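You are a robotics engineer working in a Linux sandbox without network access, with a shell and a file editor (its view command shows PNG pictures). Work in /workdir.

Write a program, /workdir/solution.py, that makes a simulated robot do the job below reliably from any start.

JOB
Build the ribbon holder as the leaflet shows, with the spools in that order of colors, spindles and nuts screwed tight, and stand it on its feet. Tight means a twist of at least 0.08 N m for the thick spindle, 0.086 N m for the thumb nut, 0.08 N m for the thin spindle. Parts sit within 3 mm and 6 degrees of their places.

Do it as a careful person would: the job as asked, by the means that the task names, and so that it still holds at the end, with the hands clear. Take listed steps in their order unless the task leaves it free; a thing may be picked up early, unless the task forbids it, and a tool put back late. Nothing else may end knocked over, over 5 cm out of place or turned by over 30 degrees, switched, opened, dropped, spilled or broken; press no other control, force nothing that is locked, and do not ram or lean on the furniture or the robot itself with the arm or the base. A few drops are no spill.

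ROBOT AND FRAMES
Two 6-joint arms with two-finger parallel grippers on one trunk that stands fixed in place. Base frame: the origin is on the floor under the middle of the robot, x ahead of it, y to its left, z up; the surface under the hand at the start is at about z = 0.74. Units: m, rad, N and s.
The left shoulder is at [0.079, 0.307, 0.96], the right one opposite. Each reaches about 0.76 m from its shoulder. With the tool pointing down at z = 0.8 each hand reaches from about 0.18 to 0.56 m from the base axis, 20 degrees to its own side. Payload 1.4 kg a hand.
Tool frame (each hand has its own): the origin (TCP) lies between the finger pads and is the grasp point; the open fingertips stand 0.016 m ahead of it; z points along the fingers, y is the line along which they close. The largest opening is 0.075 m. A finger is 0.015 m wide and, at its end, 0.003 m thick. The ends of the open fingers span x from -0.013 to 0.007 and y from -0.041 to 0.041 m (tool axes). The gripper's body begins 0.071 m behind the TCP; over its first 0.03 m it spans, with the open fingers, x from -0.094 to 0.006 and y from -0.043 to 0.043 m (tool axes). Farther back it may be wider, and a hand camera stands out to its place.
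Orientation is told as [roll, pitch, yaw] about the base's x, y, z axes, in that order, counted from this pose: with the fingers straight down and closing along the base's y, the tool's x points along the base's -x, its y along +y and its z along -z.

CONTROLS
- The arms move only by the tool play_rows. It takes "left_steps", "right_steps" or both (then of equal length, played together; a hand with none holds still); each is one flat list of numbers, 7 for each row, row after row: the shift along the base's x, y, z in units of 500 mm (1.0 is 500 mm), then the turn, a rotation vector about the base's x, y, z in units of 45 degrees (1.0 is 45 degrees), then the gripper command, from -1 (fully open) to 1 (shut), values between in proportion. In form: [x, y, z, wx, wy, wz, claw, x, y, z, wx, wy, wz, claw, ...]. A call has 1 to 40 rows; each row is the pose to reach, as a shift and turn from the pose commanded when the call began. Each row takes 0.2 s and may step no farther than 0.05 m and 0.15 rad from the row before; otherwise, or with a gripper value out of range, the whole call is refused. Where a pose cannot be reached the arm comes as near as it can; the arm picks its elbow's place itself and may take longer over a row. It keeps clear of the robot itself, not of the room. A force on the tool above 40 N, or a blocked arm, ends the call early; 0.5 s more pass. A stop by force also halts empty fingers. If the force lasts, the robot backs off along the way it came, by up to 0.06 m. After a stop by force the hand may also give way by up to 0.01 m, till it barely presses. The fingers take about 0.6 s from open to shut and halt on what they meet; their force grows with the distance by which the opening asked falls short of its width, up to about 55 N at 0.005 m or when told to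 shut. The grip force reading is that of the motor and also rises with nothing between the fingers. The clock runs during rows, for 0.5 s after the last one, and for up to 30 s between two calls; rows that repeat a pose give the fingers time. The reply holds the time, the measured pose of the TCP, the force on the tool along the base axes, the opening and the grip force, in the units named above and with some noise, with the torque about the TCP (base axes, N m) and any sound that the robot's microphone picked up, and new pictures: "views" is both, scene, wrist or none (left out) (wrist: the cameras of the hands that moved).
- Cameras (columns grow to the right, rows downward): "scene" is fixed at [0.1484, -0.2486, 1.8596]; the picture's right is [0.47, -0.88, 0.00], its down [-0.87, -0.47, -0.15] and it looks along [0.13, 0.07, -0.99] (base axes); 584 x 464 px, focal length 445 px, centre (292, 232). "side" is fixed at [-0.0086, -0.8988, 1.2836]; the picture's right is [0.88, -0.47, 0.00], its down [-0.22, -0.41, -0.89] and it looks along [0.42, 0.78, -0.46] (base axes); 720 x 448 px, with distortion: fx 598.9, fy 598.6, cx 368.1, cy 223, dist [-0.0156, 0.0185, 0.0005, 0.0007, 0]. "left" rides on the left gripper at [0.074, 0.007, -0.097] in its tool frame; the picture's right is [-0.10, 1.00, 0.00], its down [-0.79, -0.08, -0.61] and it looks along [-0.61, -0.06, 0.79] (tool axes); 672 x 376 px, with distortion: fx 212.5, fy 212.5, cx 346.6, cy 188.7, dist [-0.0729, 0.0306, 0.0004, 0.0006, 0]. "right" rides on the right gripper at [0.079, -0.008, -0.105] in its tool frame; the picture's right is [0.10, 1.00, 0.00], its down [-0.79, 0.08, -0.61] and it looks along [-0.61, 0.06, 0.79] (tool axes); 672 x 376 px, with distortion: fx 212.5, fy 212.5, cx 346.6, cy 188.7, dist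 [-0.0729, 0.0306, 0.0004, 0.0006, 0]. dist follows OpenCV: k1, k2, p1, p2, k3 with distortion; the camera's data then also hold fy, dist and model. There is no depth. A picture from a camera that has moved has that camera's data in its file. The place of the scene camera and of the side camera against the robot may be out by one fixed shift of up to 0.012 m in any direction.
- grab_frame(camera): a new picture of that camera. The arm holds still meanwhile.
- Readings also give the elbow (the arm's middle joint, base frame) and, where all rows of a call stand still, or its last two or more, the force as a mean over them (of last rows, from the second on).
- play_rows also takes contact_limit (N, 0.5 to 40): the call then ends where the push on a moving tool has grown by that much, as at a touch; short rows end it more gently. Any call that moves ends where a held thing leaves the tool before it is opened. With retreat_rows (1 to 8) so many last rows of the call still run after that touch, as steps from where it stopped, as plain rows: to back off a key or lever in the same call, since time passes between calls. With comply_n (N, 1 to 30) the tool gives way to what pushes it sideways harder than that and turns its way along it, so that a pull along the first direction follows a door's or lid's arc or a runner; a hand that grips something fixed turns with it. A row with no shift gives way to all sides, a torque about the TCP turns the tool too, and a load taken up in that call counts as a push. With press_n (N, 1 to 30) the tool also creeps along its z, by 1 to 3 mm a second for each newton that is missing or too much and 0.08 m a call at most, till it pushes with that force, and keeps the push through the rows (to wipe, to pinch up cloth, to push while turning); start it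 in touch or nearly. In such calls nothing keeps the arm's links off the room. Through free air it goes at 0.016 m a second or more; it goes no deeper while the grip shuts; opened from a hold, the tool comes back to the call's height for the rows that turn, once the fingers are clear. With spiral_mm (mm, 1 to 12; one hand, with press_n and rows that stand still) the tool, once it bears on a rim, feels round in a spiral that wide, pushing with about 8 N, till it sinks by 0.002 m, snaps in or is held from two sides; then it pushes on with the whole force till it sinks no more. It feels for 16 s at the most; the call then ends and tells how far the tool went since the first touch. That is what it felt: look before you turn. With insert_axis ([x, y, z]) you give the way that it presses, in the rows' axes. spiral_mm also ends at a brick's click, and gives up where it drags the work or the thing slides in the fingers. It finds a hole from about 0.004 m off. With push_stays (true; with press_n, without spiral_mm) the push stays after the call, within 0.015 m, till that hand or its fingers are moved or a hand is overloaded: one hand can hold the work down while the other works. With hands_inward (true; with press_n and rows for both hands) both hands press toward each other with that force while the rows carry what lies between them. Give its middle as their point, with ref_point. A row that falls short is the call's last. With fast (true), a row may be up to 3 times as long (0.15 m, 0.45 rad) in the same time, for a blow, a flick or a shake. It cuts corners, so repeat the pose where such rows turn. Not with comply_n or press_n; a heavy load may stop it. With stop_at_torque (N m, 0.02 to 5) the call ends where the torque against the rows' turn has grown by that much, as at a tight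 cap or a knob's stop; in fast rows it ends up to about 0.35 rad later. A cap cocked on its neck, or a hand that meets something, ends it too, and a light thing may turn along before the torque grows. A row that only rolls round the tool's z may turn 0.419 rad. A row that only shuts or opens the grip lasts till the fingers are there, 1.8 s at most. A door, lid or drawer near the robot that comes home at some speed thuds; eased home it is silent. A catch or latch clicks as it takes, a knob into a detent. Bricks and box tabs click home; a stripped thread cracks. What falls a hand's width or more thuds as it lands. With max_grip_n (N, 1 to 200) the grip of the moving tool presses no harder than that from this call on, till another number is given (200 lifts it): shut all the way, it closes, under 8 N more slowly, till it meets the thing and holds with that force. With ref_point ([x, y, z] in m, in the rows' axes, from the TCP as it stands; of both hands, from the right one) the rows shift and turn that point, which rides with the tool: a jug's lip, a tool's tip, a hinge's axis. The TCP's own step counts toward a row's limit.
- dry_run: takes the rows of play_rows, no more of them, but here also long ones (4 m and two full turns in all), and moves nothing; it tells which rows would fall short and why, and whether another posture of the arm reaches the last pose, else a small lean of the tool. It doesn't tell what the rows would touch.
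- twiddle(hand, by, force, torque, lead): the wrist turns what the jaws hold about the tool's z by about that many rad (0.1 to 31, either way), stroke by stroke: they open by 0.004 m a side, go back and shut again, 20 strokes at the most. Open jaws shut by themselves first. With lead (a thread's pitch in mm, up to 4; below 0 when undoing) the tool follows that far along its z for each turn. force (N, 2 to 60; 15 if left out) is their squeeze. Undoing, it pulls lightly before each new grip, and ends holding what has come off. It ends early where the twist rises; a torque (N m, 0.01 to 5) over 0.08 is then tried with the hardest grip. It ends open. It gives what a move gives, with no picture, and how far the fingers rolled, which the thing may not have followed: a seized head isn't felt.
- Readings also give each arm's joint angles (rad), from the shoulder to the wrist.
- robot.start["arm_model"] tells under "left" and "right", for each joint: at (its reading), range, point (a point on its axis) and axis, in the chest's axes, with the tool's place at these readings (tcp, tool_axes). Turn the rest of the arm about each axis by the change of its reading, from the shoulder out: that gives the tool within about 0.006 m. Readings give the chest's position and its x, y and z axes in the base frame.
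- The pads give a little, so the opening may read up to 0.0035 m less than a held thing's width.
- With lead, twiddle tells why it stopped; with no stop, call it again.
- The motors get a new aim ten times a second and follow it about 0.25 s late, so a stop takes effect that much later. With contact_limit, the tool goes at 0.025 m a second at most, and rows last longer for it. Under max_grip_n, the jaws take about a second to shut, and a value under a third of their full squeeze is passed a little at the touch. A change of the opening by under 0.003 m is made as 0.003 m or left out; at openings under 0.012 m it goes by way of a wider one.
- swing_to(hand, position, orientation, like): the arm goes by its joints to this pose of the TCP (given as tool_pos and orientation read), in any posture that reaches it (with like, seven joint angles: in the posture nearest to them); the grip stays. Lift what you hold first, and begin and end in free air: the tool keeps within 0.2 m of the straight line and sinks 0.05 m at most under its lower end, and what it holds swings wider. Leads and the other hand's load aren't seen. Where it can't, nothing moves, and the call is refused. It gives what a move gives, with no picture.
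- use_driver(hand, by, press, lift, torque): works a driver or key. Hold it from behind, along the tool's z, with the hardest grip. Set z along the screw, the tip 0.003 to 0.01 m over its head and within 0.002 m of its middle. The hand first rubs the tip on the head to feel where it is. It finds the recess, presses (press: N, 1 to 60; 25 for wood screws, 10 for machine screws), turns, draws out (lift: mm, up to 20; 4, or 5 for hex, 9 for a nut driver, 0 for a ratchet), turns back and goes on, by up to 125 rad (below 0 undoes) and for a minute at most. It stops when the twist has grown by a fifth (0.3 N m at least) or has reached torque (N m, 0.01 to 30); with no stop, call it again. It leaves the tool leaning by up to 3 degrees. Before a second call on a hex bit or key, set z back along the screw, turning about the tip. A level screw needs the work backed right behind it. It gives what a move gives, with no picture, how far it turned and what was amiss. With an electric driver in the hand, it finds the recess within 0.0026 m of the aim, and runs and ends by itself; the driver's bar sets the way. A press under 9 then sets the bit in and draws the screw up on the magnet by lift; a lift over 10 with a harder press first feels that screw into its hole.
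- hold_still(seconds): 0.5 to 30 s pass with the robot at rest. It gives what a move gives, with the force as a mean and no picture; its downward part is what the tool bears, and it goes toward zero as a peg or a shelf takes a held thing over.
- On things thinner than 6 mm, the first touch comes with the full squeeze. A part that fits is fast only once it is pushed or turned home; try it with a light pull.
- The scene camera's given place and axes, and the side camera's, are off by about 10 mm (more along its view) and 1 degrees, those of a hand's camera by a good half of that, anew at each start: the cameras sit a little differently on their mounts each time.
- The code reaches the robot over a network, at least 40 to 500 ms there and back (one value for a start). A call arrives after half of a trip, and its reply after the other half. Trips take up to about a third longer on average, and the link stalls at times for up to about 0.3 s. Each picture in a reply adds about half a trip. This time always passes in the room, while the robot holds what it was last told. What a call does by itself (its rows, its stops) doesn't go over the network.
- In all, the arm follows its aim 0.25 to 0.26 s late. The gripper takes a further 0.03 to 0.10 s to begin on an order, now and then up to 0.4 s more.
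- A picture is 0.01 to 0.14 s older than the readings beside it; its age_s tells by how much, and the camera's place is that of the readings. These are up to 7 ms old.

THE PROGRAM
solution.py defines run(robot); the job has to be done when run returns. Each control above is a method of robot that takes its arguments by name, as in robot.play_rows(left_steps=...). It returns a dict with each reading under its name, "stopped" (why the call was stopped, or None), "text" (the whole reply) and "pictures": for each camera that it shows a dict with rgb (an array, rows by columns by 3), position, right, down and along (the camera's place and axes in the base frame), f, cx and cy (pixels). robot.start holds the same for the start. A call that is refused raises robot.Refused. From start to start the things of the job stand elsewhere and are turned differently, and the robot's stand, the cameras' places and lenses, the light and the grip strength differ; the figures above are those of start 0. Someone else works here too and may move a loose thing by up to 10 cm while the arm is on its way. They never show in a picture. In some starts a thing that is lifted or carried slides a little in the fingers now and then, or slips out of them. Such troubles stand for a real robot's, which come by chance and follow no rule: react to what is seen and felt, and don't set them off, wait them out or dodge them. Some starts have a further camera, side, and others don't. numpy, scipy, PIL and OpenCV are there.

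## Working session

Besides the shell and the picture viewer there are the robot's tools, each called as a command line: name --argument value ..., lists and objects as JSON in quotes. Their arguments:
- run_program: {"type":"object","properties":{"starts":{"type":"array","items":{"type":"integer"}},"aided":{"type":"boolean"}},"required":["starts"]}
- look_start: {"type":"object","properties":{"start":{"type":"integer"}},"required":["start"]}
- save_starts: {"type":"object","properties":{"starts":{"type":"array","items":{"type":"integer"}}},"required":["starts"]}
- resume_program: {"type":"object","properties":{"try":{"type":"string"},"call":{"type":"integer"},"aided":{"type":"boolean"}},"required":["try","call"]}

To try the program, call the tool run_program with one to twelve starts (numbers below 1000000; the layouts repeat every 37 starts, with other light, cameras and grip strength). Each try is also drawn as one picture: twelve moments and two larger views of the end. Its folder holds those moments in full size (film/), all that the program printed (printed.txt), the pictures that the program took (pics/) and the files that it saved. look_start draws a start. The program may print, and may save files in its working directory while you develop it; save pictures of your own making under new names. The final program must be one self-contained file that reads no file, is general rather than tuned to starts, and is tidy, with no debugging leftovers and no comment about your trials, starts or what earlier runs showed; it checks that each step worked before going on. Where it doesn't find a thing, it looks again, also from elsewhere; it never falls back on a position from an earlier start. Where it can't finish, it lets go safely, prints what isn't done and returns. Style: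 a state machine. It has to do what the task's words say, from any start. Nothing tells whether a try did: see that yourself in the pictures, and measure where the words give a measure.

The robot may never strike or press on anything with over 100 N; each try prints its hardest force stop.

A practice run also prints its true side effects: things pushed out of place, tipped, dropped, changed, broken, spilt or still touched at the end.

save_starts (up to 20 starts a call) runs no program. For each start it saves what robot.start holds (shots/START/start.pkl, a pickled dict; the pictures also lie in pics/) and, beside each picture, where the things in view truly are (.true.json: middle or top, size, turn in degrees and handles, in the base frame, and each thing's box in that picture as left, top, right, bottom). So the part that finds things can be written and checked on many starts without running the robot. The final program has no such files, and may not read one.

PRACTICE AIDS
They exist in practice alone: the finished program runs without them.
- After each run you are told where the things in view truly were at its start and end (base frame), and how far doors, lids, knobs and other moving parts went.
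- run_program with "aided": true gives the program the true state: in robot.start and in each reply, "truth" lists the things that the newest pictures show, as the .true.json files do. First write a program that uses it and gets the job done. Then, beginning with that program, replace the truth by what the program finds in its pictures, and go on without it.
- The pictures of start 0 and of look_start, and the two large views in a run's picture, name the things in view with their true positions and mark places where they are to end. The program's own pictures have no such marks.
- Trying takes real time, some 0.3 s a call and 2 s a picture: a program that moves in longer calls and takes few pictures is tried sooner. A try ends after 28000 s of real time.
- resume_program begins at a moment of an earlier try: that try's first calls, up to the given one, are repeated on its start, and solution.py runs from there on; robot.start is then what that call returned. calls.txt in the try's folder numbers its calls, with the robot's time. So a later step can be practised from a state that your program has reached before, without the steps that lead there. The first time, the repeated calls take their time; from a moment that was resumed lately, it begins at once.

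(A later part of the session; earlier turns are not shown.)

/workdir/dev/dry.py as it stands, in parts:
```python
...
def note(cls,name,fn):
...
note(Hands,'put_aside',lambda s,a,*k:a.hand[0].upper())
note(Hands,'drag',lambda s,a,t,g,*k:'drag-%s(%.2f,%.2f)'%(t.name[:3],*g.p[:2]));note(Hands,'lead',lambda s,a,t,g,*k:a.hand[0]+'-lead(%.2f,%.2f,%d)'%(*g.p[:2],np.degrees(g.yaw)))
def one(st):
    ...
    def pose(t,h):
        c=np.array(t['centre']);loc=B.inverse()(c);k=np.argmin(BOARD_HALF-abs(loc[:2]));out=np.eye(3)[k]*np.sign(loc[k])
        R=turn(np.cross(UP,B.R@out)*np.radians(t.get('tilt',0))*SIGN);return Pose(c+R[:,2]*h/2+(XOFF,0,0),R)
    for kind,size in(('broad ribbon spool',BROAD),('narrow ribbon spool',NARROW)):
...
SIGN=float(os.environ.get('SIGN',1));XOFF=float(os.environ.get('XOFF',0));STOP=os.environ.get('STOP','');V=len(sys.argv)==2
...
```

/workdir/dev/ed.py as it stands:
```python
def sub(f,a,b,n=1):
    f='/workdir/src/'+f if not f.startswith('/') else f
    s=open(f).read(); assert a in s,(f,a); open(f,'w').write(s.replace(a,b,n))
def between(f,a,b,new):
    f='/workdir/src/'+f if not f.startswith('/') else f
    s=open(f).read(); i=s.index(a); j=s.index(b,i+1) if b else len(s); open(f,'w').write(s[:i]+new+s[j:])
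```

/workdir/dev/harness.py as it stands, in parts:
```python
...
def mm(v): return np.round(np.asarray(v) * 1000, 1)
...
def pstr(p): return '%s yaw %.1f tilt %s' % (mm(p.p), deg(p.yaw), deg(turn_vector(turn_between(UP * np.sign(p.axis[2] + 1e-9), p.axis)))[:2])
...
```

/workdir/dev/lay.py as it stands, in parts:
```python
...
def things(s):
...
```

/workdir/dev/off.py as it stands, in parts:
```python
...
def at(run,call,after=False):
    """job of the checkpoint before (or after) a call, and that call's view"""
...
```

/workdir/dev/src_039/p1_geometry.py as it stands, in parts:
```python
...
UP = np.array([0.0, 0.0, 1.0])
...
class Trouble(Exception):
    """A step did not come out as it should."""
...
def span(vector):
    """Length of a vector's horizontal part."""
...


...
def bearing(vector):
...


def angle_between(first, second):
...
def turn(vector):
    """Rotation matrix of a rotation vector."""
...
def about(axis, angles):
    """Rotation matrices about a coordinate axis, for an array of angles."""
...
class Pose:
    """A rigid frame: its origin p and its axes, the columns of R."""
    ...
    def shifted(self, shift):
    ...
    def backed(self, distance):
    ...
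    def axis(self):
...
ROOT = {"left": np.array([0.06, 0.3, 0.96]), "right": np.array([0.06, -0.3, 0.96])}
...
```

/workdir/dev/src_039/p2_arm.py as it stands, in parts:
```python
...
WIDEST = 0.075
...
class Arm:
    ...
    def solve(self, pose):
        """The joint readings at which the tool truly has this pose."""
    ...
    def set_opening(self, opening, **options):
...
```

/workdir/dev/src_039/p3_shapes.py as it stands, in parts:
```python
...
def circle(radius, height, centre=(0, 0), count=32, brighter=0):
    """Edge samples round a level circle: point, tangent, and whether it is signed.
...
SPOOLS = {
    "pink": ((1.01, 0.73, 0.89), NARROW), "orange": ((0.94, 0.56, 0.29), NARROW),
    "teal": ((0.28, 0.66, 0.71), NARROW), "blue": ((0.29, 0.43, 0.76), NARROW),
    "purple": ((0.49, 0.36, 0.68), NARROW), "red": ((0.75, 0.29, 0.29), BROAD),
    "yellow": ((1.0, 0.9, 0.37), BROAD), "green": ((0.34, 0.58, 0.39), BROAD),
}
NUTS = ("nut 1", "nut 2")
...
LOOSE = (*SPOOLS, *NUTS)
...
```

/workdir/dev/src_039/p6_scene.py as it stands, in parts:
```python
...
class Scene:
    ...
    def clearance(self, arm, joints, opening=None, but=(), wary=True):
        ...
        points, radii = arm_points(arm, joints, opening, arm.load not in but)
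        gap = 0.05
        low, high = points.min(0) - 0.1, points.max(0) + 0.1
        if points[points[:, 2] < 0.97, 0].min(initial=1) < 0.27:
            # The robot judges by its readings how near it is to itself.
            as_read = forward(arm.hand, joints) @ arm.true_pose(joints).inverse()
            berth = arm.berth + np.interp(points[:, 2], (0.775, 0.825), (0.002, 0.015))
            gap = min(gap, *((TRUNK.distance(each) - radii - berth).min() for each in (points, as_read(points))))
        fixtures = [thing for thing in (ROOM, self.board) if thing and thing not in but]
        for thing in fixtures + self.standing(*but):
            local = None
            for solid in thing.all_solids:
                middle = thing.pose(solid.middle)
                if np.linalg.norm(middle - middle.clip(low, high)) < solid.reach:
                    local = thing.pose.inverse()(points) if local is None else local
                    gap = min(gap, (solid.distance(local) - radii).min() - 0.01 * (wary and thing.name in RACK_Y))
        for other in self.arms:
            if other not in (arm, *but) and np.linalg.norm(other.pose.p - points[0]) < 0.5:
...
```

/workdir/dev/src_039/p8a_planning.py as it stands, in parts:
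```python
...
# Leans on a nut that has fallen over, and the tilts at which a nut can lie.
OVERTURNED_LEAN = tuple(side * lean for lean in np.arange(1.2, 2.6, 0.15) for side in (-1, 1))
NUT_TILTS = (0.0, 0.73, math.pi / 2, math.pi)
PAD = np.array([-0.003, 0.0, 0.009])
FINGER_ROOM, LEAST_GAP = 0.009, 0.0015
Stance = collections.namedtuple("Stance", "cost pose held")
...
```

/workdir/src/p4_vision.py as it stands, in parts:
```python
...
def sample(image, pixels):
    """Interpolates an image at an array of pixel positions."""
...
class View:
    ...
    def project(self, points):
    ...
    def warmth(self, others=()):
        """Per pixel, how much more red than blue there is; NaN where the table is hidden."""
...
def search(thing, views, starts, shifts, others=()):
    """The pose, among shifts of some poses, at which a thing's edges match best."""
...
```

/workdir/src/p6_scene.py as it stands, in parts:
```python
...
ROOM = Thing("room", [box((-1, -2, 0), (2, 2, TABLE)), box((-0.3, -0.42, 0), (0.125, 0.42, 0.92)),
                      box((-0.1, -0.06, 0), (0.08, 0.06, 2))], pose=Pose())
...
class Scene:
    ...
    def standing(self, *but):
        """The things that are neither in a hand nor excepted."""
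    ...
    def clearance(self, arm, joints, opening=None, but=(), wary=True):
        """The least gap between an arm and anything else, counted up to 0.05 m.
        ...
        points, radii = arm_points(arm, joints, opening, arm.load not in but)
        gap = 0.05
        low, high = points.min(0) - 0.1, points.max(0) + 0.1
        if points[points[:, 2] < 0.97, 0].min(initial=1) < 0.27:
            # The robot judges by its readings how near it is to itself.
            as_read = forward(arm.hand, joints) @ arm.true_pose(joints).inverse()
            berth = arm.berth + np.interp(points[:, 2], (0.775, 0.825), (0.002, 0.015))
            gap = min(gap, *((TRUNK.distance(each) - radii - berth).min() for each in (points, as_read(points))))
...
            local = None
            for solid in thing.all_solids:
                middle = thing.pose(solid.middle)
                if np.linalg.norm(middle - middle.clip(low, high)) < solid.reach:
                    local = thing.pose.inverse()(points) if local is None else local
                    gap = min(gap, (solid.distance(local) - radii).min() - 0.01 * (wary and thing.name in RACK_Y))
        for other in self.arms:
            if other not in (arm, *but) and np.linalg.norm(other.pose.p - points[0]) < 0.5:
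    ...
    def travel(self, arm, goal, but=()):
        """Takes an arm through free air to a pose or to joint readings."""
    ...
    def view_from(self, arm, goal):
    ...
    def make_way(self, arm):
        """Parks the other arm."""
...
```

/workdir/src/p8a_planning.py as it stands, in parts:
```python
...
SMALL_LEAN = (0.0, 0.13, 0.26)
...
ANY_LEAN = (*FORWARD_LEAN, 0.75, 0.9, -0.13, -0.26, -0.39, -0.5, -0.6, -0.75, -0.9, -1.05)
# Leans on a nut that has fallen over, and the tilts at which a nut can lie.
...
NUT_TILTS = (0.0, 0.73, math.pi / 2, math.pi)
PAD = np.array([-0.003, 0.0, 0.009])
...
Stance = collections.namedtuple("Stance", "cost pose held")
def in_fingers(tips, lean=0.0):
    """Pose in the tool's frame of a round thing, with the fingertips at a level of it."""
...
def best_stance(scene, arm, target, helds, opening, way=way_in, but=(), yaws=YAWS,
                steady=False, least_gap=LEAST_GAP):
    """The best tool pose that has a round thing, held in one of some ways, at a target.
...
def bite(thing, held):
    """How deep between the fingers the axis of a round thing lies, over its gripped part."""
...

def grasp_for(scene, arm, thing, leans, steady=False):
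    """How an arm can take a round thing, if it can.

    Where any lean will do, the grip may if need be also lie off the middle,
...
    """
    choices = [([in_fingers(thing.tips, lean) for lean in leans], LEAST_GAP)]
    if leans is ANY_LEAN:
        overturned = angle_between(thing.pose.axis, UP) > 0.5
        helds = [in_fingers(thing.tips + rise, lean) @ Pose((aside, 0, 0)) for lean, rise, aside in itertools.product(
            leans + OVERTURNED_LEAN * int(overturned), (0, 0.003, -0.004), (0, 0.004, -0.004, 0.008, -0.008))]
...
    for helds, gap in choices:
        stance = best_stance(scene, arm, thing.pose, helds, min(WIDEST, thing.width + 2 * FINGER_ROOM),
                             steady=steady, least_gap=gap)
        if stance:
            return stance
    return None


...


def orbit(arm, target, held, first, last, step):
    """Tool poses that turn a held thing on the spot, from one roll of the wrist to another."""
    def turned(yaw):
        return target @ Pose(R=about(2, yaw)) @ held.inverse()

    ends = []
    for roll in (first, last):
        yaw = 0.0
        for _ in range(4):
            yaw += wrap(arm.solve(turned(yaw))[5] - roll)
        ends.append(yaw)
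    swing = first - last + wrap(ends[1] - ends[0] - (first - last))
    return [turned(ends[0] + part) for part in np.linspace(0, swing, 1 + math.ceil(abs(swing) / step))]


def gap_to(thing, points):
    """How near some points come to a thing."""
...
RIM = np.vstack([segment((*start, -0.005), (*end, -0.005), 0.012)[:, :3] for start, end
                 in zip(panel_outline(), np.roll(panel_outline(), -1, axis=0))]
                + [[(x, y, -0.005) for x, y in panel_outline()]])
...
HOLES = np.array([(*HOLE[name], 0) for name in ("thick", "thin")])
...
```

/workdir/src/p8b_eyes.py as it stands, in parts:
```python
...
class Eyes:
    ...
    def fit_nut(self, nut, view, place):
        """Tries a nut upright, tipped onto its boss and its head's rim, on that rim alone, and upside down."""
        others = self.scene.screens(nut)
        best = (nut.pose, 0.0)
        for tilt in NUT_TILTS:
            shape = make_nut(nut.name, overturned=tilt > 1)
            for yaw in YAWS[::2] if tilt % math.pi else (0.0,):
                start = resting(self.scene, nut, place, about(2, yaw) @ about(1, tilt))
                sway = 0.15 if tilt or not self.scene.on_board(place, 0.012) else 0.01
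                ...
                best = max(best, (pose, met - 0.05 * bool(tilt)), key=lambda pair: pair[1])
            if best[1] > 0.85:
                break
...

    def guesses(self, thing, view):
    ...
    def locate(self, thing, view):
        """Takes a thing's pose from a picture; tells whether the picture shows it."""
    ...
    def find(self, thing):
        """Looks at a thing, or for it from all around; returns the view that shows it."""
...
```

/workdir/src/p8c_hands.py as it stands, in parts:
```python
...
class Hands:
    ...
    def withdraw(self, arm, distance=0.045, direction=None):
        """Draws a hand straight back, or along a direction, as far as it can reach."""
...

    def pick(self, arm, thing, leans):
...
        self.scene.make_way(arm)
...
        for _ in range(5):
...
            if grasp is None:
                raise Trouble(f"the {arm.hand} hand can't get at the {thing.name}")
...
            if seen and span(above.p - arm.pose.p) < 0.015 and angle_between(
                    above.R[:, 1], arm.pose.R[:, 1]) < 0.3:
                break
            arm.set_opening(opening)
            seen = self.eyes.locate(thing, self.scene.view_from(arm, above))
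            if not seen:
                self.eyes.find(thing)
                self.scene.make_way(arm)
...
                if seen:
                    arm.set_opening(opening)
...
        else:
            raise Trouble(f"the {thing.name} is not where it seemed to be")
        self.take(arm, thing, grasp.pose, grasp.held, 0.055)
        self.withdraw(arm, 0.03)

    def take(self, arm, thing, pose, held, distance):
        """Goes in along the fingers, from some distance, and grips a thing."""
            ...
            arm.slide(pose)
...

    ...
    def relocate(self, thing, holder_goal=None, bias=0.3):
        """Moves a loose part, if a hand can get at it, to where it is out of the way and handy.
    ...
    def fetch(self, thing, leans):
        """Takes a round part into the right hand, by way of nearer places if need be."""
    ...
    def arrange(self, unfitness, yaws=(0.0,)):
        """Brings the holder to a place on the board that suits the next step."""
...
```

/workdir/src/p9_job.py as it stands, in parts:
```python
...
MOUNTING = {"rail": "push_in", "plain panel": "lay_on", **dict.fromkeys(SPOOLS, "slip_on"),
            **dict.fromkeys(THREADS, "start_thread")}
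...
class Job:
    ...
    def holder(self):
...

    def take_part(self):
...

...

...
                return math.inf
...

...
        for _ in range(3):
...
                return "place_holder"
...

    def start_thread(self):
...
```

```bash
cd /workdir/dev; cat > e1.py <<'E'
from ed import *
sub('p8a_planning.py','''OVERTURNED_LEAN = tuple(side * lean for lean in np.arange(1.2, 2.6, 0.15) for side in (-1, 1))''',
'''OVERTURNED_LEAN = tuple(side * lean for lean in (0.98, 1.12, *np.arange(1.2, 2.6, 0.15)) for side in (-1, 1))''')
between('p8a_planning.py','def grasp_for(','def orbit(','''def grasp_for(scene, arm, thing, leans, steady=False):
    """How an arm can take a round thing, if it can.

    Where any lean will do, the grip may if need be also lie off the middle,
    and the hand turn far from the thing's axis. As a last resort, when nothing
    is left to clear away, a fingertip may touch the board.
    """
    choices = [([in_fingers(thing.tips, lean) for lean in leans], LEAST_GAP)]
    if leans is ANY_LEAN:
        overturned = angle_between(thing.pose.axis, UP) > 0.5
        helds = [in_fingers(thing.tips + rise, lean) @ Pose((aside, 0, 0)) for lean, rise, aside in itertools.product(
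            leans + OVERTURNED_LEAN * int(overturned), (0, 0.003, -0.004), (0, 0.004, -0.004, 0.008, -0.008))]
        choices.append(([held for held in helds if bite(thing, held) > 0.0055], LEAST_GAP))
        if not neighbours(scene, thing):
            choices.append(([held for held in helds if bite(thing, held) > 0.0045], -0.001))
    for helds, gap in choices:
        stance = best_stance(scene, arm, thing.pose, helds, min(WIDEST, thing.width + 2 * FINGER_ROOM),
                             steady=steady, least_gap=gap)
        if stance:
            return stance
    return None


def neighbours(scene, thing):
    """The tall things that stand within a hand's length of a loose part."""
    return [other for other in scene.standing(thing)
            if other.name not in LOOSE and gap_to(other, thing.pose.p[None]) < HAND_LENGTH]


''')
sub('p8a_planning.py','''FINGER_ROOM, LEAST_GAP = 0.009, 0.0015''','''FINGER_ROOM, LEAST_GAP, HAND_LENGTH = 0.009, 0.0015, 0.13''')
sub('p6_scene.py','''        fixtures = [thing for thing in (ROOM, self.board) if thing and thing not in but]
''','''        fixtures = [ROOM, self.racks if self.board in but else self.board] if self.board else [ROOM]
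''')
sub('p6_scene.py','''        for thing in fixtures + self.standing(*but):''','''        for thing in [fixture for fixture in fixtures if fixture not in but] + self.standing(*but):''')
sub('p8b_eyes.py','''            if best[1] > 0.85:
                break
        return best
''','''            if best[1] > 0.85:
                break
        # The frame's x is to point down the slope, for grips with the fingers level.
        pose, met = best
        return Pose(pose.p, about(2, bearing(pose.axis)) @ about(1, angle_between(pose.axis, UP))), met
''')
between('p8c_hands.py','    def pick(','    def take(','''    def pick(self, arm, thing, leans):
        """Takes up a round thing, after a last look from just above or, if that doesn't show it, from elsewhere."""
        self.scene.make_way(arm)
        opening, grasp, seen = thing.width + 2 * FINGER_ROOM, None, False
        for _ in range(5):
            grasp = grasp_for(self.scene, arm, thing, leans, steady=seen) or grasp
            if grasp is None:
                raise Trouble(f"the {arm.hand} hand can't get at the {thing.name}")
            above, before = grasp.pose.backed(0.055), thing.pose
            if seen and span(above.p - arm.pose.p) < 0.015 and angle_between(
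                    above.R[:, 1], arm.pose.R[:, 1]) < 0.3:
                break
            arm.set_opening(opening)
            seen = self.eyes.locate(thing, self.scene.view_from(arm, above))
            if not seen:
                self.eyes.find(thing)
                self.scene.make_way(arm)
                seen = span(thing.pose.p - before.p) < 0.006
                if seen:
                    arm.set_opening(opening)
                    self.scene.travel(arm, above)
            shift = thing.pose.p - before.p
            still = np.linalg.norm(shift) < 0.003 and angle_between(thing.pose.axis, before.axis) < 0.1
            grasp = grasp._replace(pose=grasp.pose.shifted(shift)) if still else None
        else:
            raise Trouble(f"the {thing.name} is not where it seemed to be")
        self.take(arm, thing, grasp.pose, grasp.held, 0.055)
        self.withdraw(arm, 0.03)

''')
sub('p9_job.py','''    def take_part(self):
        name = self.part.name
        self.hands.fetch(self.part, SMALL_LEAN if name in SPOOLS else (0.0,))
        return MOUNTING[name]
''','''    def take_part(self):
        """Takes the next round part into the right hand, unless the holder keeps both hands from it."""
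        part = self.part
        if (part.name in LOOSE and self.holder in neighbours(self.scene, part)
                and not any(grasp_for(self.scene, arm, part, ANY_LEAN) for arm in self.arms[::-1])):
            return "make_room"
        self.hands.fetch(part, SMALL_LEAN if part.name in SPOOLS else (0.0,))
        return MOUNTING[part.name]

    def make_room(self):
        """Moves the holder away from the next part, and brings that part into the open."""
        place = self.part.pose.p

        def unfitness(pose):
            if cdist(pose(RIM)[:, :2], [place[:2]]).min() < HAND_LENGTH + 0.015:
                return math.inf
            return 6 * max(0.0, min(map(span, pose(HOLES) - ROOT["right"])) - 0.43)

        self.hands.arrange(unfitness, (0.0, -0.5, 0.5))
        for _ in range(3):
            self.hands.relocate(self.part)
            if span(self.part.pose.p - place) > 0.02:
                return "place_holder"
        raise Trouble(f"neither hand can get at the {self.part.name}")
''')
E
python3 e1.py; cat > t.py <<'E'
from off import *
import re
out=[]
for run in sys.argv[1:]:
    cs=[(int(m[1]),m[2]) for l in open(f'../runs/{run}/notes.txt') if (m:=re.search(r'\[(\d+)\] locate . (nut \d) True',l))]
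    o=[]
    for c,n in cs[:7]:
        job,v=at(run,c);t=job.things[n]
        if v is None: continue
        job.eyes.locate(t,v)
        pts=t.pose(circle(0.008,-0.003,count=12)[:,:3]);w=sample(v.warmth(),v.project(pts));o.append('%.2f'%np.nanmedian(w))
    print(run,o,flush=True)
E
(python3 t.py 039_start115 039_start130 039_start112 039_start114 039_start144 > /tmp/a.txt 2>&1 &); python3 t.py 038_start24 039_start119 039_start132 039_start147 038_start26; sleep 10; cat /tmp/a.txt
```

```text
038_start24 ['1.04', '1.34', '1.45', '1.11', '1.37', '1.38', '1.07']
039_start119 ['1.38', '1.22']
039_start132 ['1.26', '0.89', '1.29', '1.27']
039_start147 ['1.31', '1.18', '1.27', '1.52']
038_start26 ['1.20', '1.36', '1.34']
039_start115 ['1.41', '1.38', '1.42', '1.45', '1.36', '1.46', '1.40']
039_start130 ['1.45', '1.42', '1.28', '1.28']
039_start112 ['0.83', '0.94', '1.30', '1.42']
039_start114 ['0.97', '1.26', '1.20', '1.41', '1.46', '1.52']
039_start144 ['1.19', '0.95', '1.23', '1.19', '1.19']
```

```bash
cd /workdir/dev; cat > e1.py <<'E'
from ed import *
sub('p8b_eyes.py','''        # The frame's x is to point down the slope, for grips with the fingers level.
        pose, met = best
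        return Pose(pose.p, about(2, bearing(pose.axis)) @ about(1, angle_between(pose.axis, UP))), met
''','''        pose, met = best
        brass = sample(view.warmth(), view.project(pose(circle(0.008, -0.003)[:, :3]))) > 0.6
        # The frame's x is to point down the slope, for grips with the fingers level.
        axes = about(2, bearing(pose.axis)) @ about(1, angle_between(pose.axis, UP))
        return Pose(pose.p, axes), met * (brass.mean() > 0.4)
''')
sub('/workdir/dev/dry.py','''R=turn(np.cross(UP,B.R@out)*np.radians(t.get('tilt',0))*SIGN);''','''R=turn(np.cross(UP,B.R@out)*np.radians(t.get('tilt',0))*SIGN);R=about(2,bearing(R[:,2]))@about(1,angle_between(R[:,2],UP));''')
sub('/workdir/dev/dry.py','''note(Hands,'drag',''','''note(Job,'make_room',lambda s:'ROOM');note(Hands,'drag',''')
E
python3 e1.py; cat > t.py <<'E'
from off import *
for run,c in (('039_start115',786),('039_start115',832),('039_start115',845),('038_start78',725)):
    job,v=at(run,c);t=min((job.things[n] for n in NUTS if n in job.things),key=lambda t:t.pose.p[0]);sc=job.scene;arm=job.right;arm.is_allowed=lambda j:True;job.left.is_allowed=arm.is_allowed
    job.eyes.locate(t,v);print(run,c,pstr(t.pose))
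    for k in range(2):
        t0=time.time();g=grasp_for(sc,arm,t,ANY_LEAN)
        print('   ',g and (np.round(g.pose.axis,2),'bite',mm(bite(t,g.held)),'gap',mm(sc.clearance(arm,arm.solve(g.pose),0.046,[t])),'soft',mm(sc.clearance(arm,arm.solve(g.pose),0.046,[t,ROOM,sc.board]))),round(time.time()-t0,1))
        job.holder.pose=job.holder.pose.shifted((0.05,0.15,0))
E
(XOFF=0.003 timeout 500 python3 dry.py 4 3 > /tmp/a.txt 2>&1 &) ; python3 t.py; XOFF=0.003 timeout 400 python3 dry.py 8 19; sleep 15; cat /tmp/a.txt
```

```text
039_start115 786 [ 238.4 -159.6  755.7] yaw -178.2 tilt [  1.2 -38.6]
    None 7.3
    (array([-0.5 , -0.02, -0.86]), 'bite', np.float64(4.7), 'gap', np.float64(1.2), 'soft', np.float64(10.7)) 12.3
039_start115 832 [ 237.8 -158.2  755.8] yaw -179.2 tilt [  0.6 -39.3]
    None 6.6
    (array([-0.49, -0.01, -0.87]), 'bite', np.float64(4.7), 'gap', np.float64(1.5), 'soft', np.float64(10.7)) 11.6
039_start115 845 [ 240.7 -168.6  755.7] yaw -139.4 tilt [ 21.3 -24.9]
    None 6.6
    (array([-0.1 , -0.35, -0.93]), 'bite', np.float64(4.7), 'gap', np.float64(0.1), 'soft', np.float64(0.7)) 10.7
038_start78 725 [ 236.5 -158.1  756. ] yaw -179.5 tilt [  0.3 -39.1]
    None 6.5
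    (array([-0.49, -0.  , -0.87]), 'bite', np.float64(4.7), 'gap', np.float64(2.4), 'soft', np.float64(11.9)) 11.1
8 t 1429 calls 555 pics 83 cpu 116 room -0.02 body 0.175 R drag-thr(0.39,-0.07) LLLLLLLL r-lead(0.45,0.07,-90)  r-lead(0.43,-0.08,-124) R r-lead(0.54,-0.07,-106)  
19 t 1340 calls 522 pics 81 cpu 86 room -0.01 body 9.000 R drag-thr(0.38,-0.16) LLLLLLL r-lead(0.50,-0.01,-98)  r-lead(0.41,-0.18,-132)  r-lead(0.56,-0.15,-114)  
4 t 1431 calls 564 pics 84 cpu 150 room -0.01 body 0.017 RR drag-thr(0.33,-0.08) LLLLLLLR r-lead(0.45,0.05,-90)  r-lead(0.32,-0.04,-107)  r-lead(0.45,0.05,-90)  
3 t 1369 calls 545 pics 82 cpu 127 room -0.01 body 0.048  drag-thr(0.35,-0.05) LLLLLLL r-lead(0.47,0.06,-90)  r-lead(0.37,-0.06,-124) R r-lead(0.51,-0.00,-98)  
```

```bash
cd /workdir/dev; cat > e1.py <<'E'
from ed import *
sub('p8a_planning.py','''        overturned = angle_between(thing.pose.axis, UP) > 0.5
        helds = [in_fingers(thing.tips + rise, lean) @ Pose((aside, 0, 0)) for lean, rise, aside in itertools.product(
            leans + OVERTURNED_LEAN * int(overturned), (0, 0.003, -0.004), (0, 0.004, -0.004, 0.008, -0.008))]
''','''        rises, asides = (0, 0.003, -0.004), (0, 0.004, -0.004, 0.008, -0.008)
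        if angle_between(thing.pose.axis, UP) > 0.5:
            leans, rises, asides = leans + OVERTURNED_LEAN, (0.0045, *rises), (0.002, -0.002, *asides)
        helds = [in_fingers(thing.tips + rise, lean) @ Pose((aside, 0, 0))
                 for lean, rise, aside in itertools.product(leans, rises, asides)]
''')
E
python3 e1.py; python3 t.py
```

```text
039_start115 786 [ 238.4 -159.6  755.7] yaw -178.2 tilt [  1.2 -38.6]
    None 10.4
    (array([-0.43, -0.01, -0.9 ]), 'bite', np.float64(5.9), 'gap', np.float64(1.7), 'soft', np.float64(3.5)) 5.6
039_start115 832 [ 237.8 -158.2  755.8] yaw -179.2 tilt [  0.6 -39.3]
    None 10.9
    (array([-0.49, -0.01, -0.87]), 'bite', np.float64(5.7), 'gap', np.float64(1.4), 'soft', np.float64(10.7)) 18.7
039_start115 845 [ 240.7 -168.6  755.7] yaw -139.4 tilt [ 21.3 -24.9]
    None 9.9
    (array([-0.1 , -0.35, -0.93]), 'bite', np.float64(4.7), 'gap', np.float64(0.1), 'soft', np.float64(0.7)) 14.8
038_start78 725 [ 236.5 -158.1  756. ] yaw -179.5 tilt [  0.3 -39.1]
    None 9.2
    (array([-0.49, -0.  , -0.87]), 'bite', np.float64(5.7), 'gap', np.float64(2.3), 'soft', np.float64(11.7)) 6.6
```

```bash
cd /workdir/dev; sed -n '/^class Thing/,/^def /p' ../src/p3_shapes.py; sed -n '/^def box/,/^$/p' ../src/p3_shapes.py; grep -n "NEXT take_part \['pink'\|NEXT place_holder \['pink'" ../runs/038_start24/notes.txt ../runs/039_start115/notes.txt; cat y2.py | head -20; sed -n '/^def pick\|    def relocate/,/^    def rake/p' ../src/p8c_hands.py | head -3
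```

```text
class Thing:
    """Something in the room: solids and face markings in its own frame.

    A part also has the `width` at which it is gripped, and a round one the
    level `tips` down to which the fingers reach along its side.
    """

    def __init__(self, name, solids, marks=(), pose=None):
        self.name, self.solids, self.pose = name, list(solids), pose
        self.marks = np.vstack([np.zeros((0, 7)), *marks])
        self.plain_solids = []

    @property
    def all_solids(self):
        return self.solids + self.plain_solids

    @property
    def bottom(self):
        """The lowest point of the thing's axis, in its own frame."""
        return UP * min(solid.corners[:, 2].min() for solid in self.all_solids)

    def edges(self, eye):
        """Edge samples that the thing itself doesn't hide from an eye in its frame."""
        edges = np.vstack([self.marks] + [solid.edges(eye) for solid in self.solids])
        for solid in self.solids:
            edges = edges[~solid.hides(eye, edges[:, :3], -0.0005)]
        for solid in self.plain_solids:
            edges = edges[~solid.hides(eye, edges[:, :3], 0.0015)]
        return edges


TABLE, BOARD = 0.74, 0.749
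PANEL, BODY, STUD = 0.012, 0.104, 0.024
HOLE = {"thick": (0.008, -0.04), "thin": (0.008, 0.04), "rail": (-0.03, 0.0)}
ROD_RADIUS = {"thick": 0.011, "thin": 0.007, "rail": 0.007}
ROD_FOOT = {"thick": (0.005, 0.01), "thin": (0.003, 0.01), "rail": (0.004, 0.0105)}
NUT_RADIUS, NUT_HEIGHT, NUT_HEAD = 0.014, 0.016, 0.0105
# Radii of the bore, the inner and outer edge of the coloured ring and the rim; height.
BROAD, NARROW = (0.012, 0.0164, 0.0248, 0.028, 0.033), (0.008, 0.0124, 0.0218, 0.025, 0.02)
# Each ribbon's colour as a share of the spool's white, and its spool's size.
SPOOLS = {
    "pink": ((1.01, 0.73, 0.89), NARROW), "orange": ((0.94, 0.56, 0.29), NARROW),
    "teal": ((0.28, 0.66, 0.71), NARROW), "blue": ((0.29, 0.43, 0.76), NARROW),
    "purple": ((0.49, 0.36, 0.68), NARROW), "red": ((0.75, 0.29, 0.29), BROAD),
    "yellow": ((1.0, 0.9, 0.37), BROAD), "green": ((0.34, 0.58, 0.39), BROAD),
}
NUTS = ("nut 1", "nut 2")
HOLDER = "threaded panel"
LOOSE = (*SPOOLS, *NUTS)


def make_spool(name, size, pose=None):
def box(low, high):
    return Solid(list(itertools.product(*zip(low, high))))

../runs/038_start24/notes.txt:154:=== call 344 time 884.4 cpu 68 NEXT place_holder ['pink']
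../runs/038_start24/notes.txt:155:=== call 344 time 884.4 cpu 68 NEXT take_part ['pink']
../runs/039_start115/notes.txt:181:=== call 351 time 1019.0 cpu 155 NEXT place_holder ['pink']
../runs/039_start115/notes.txt:187:=== call 366 time 1048.3 cpu 156 NEXT take_part ['pink']
../runs/039_start115/notes.txt:200:=== call 396 time 1104.9 cpu 161 NEXT place_holder ['pink']
../runs/039_start115/notes.txt:201:=== call 396 time 1104.9 cpu 161 NEXT take_part ['pink']
def experiment(robot):
    job = restore(robot)
    drive(job, lambda job: 'plain panel' not in job.to_do or job.setbacks > 2)
    def relocate(self, thing, holder_goal=None, bias=0.3):
        """Moves a loose part, if a hand can get at it, to where it is out of the way and handy.
```

```bash
cd /workdir; wc -l src/*.py; ls dev; cat dev/mk.sh; cat dev/y1.py; cat dev/y2.py
```

```text
   205 src/p1_geometry.py
   241 src/p2_arm.py
   225 src/p3_shapes.py
   314 src/p4_vision.py
    97 src/p5_calibration.py
   164 src/p6_scene.py
   147 src/p7_survey.py
   218 src/p8a_planning.py
   235 src/p8b_eyes.py
   414 src/p8c_hands.py
   457 src/p9_job.py
  2717 total
a.py
an1.py
an2.py
an3.py
an4.py
an5.py
an6.py
anl.py
ba.py
base0.py
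base1.py
bg.py
bh.py
br.py
calls.py
cam.py
conv.py
dbg.py
dbg1.py
dbg2.py
dbg3.py
dry.py
dry_more.py
dryall.sh
e1.py
e2.py
e3.py
e4.py
e5.py
ed.py
harness.py
kin0.py
lay.py
mk.sh
montage.py
nb.py
off.py
resume.txt
ring0.py
show.py
sink.py
src_037
src_038
src_039
st1.py
t.py
t2.py
t3.py
tmp.py
v1.py
x1.py
x2.py
x3.py
x4.py
x5.py
x6.py
y1.py
y2.py
y3.py
y4.py
#!/bin/bash
# usage: mk.sh experiment.py
cd /workdir; cat src/p*.py dev/harness.py dev/$1 > solution.py; python3 -m py_compile solution.py && echo built
def experiment(robot):
    drive(restore(robot))
def experiment(robot):
    job = restore(robot)
    drive(job, lambda job: 'plain panel' not in job.to_do or job.setbacks > 2)
```

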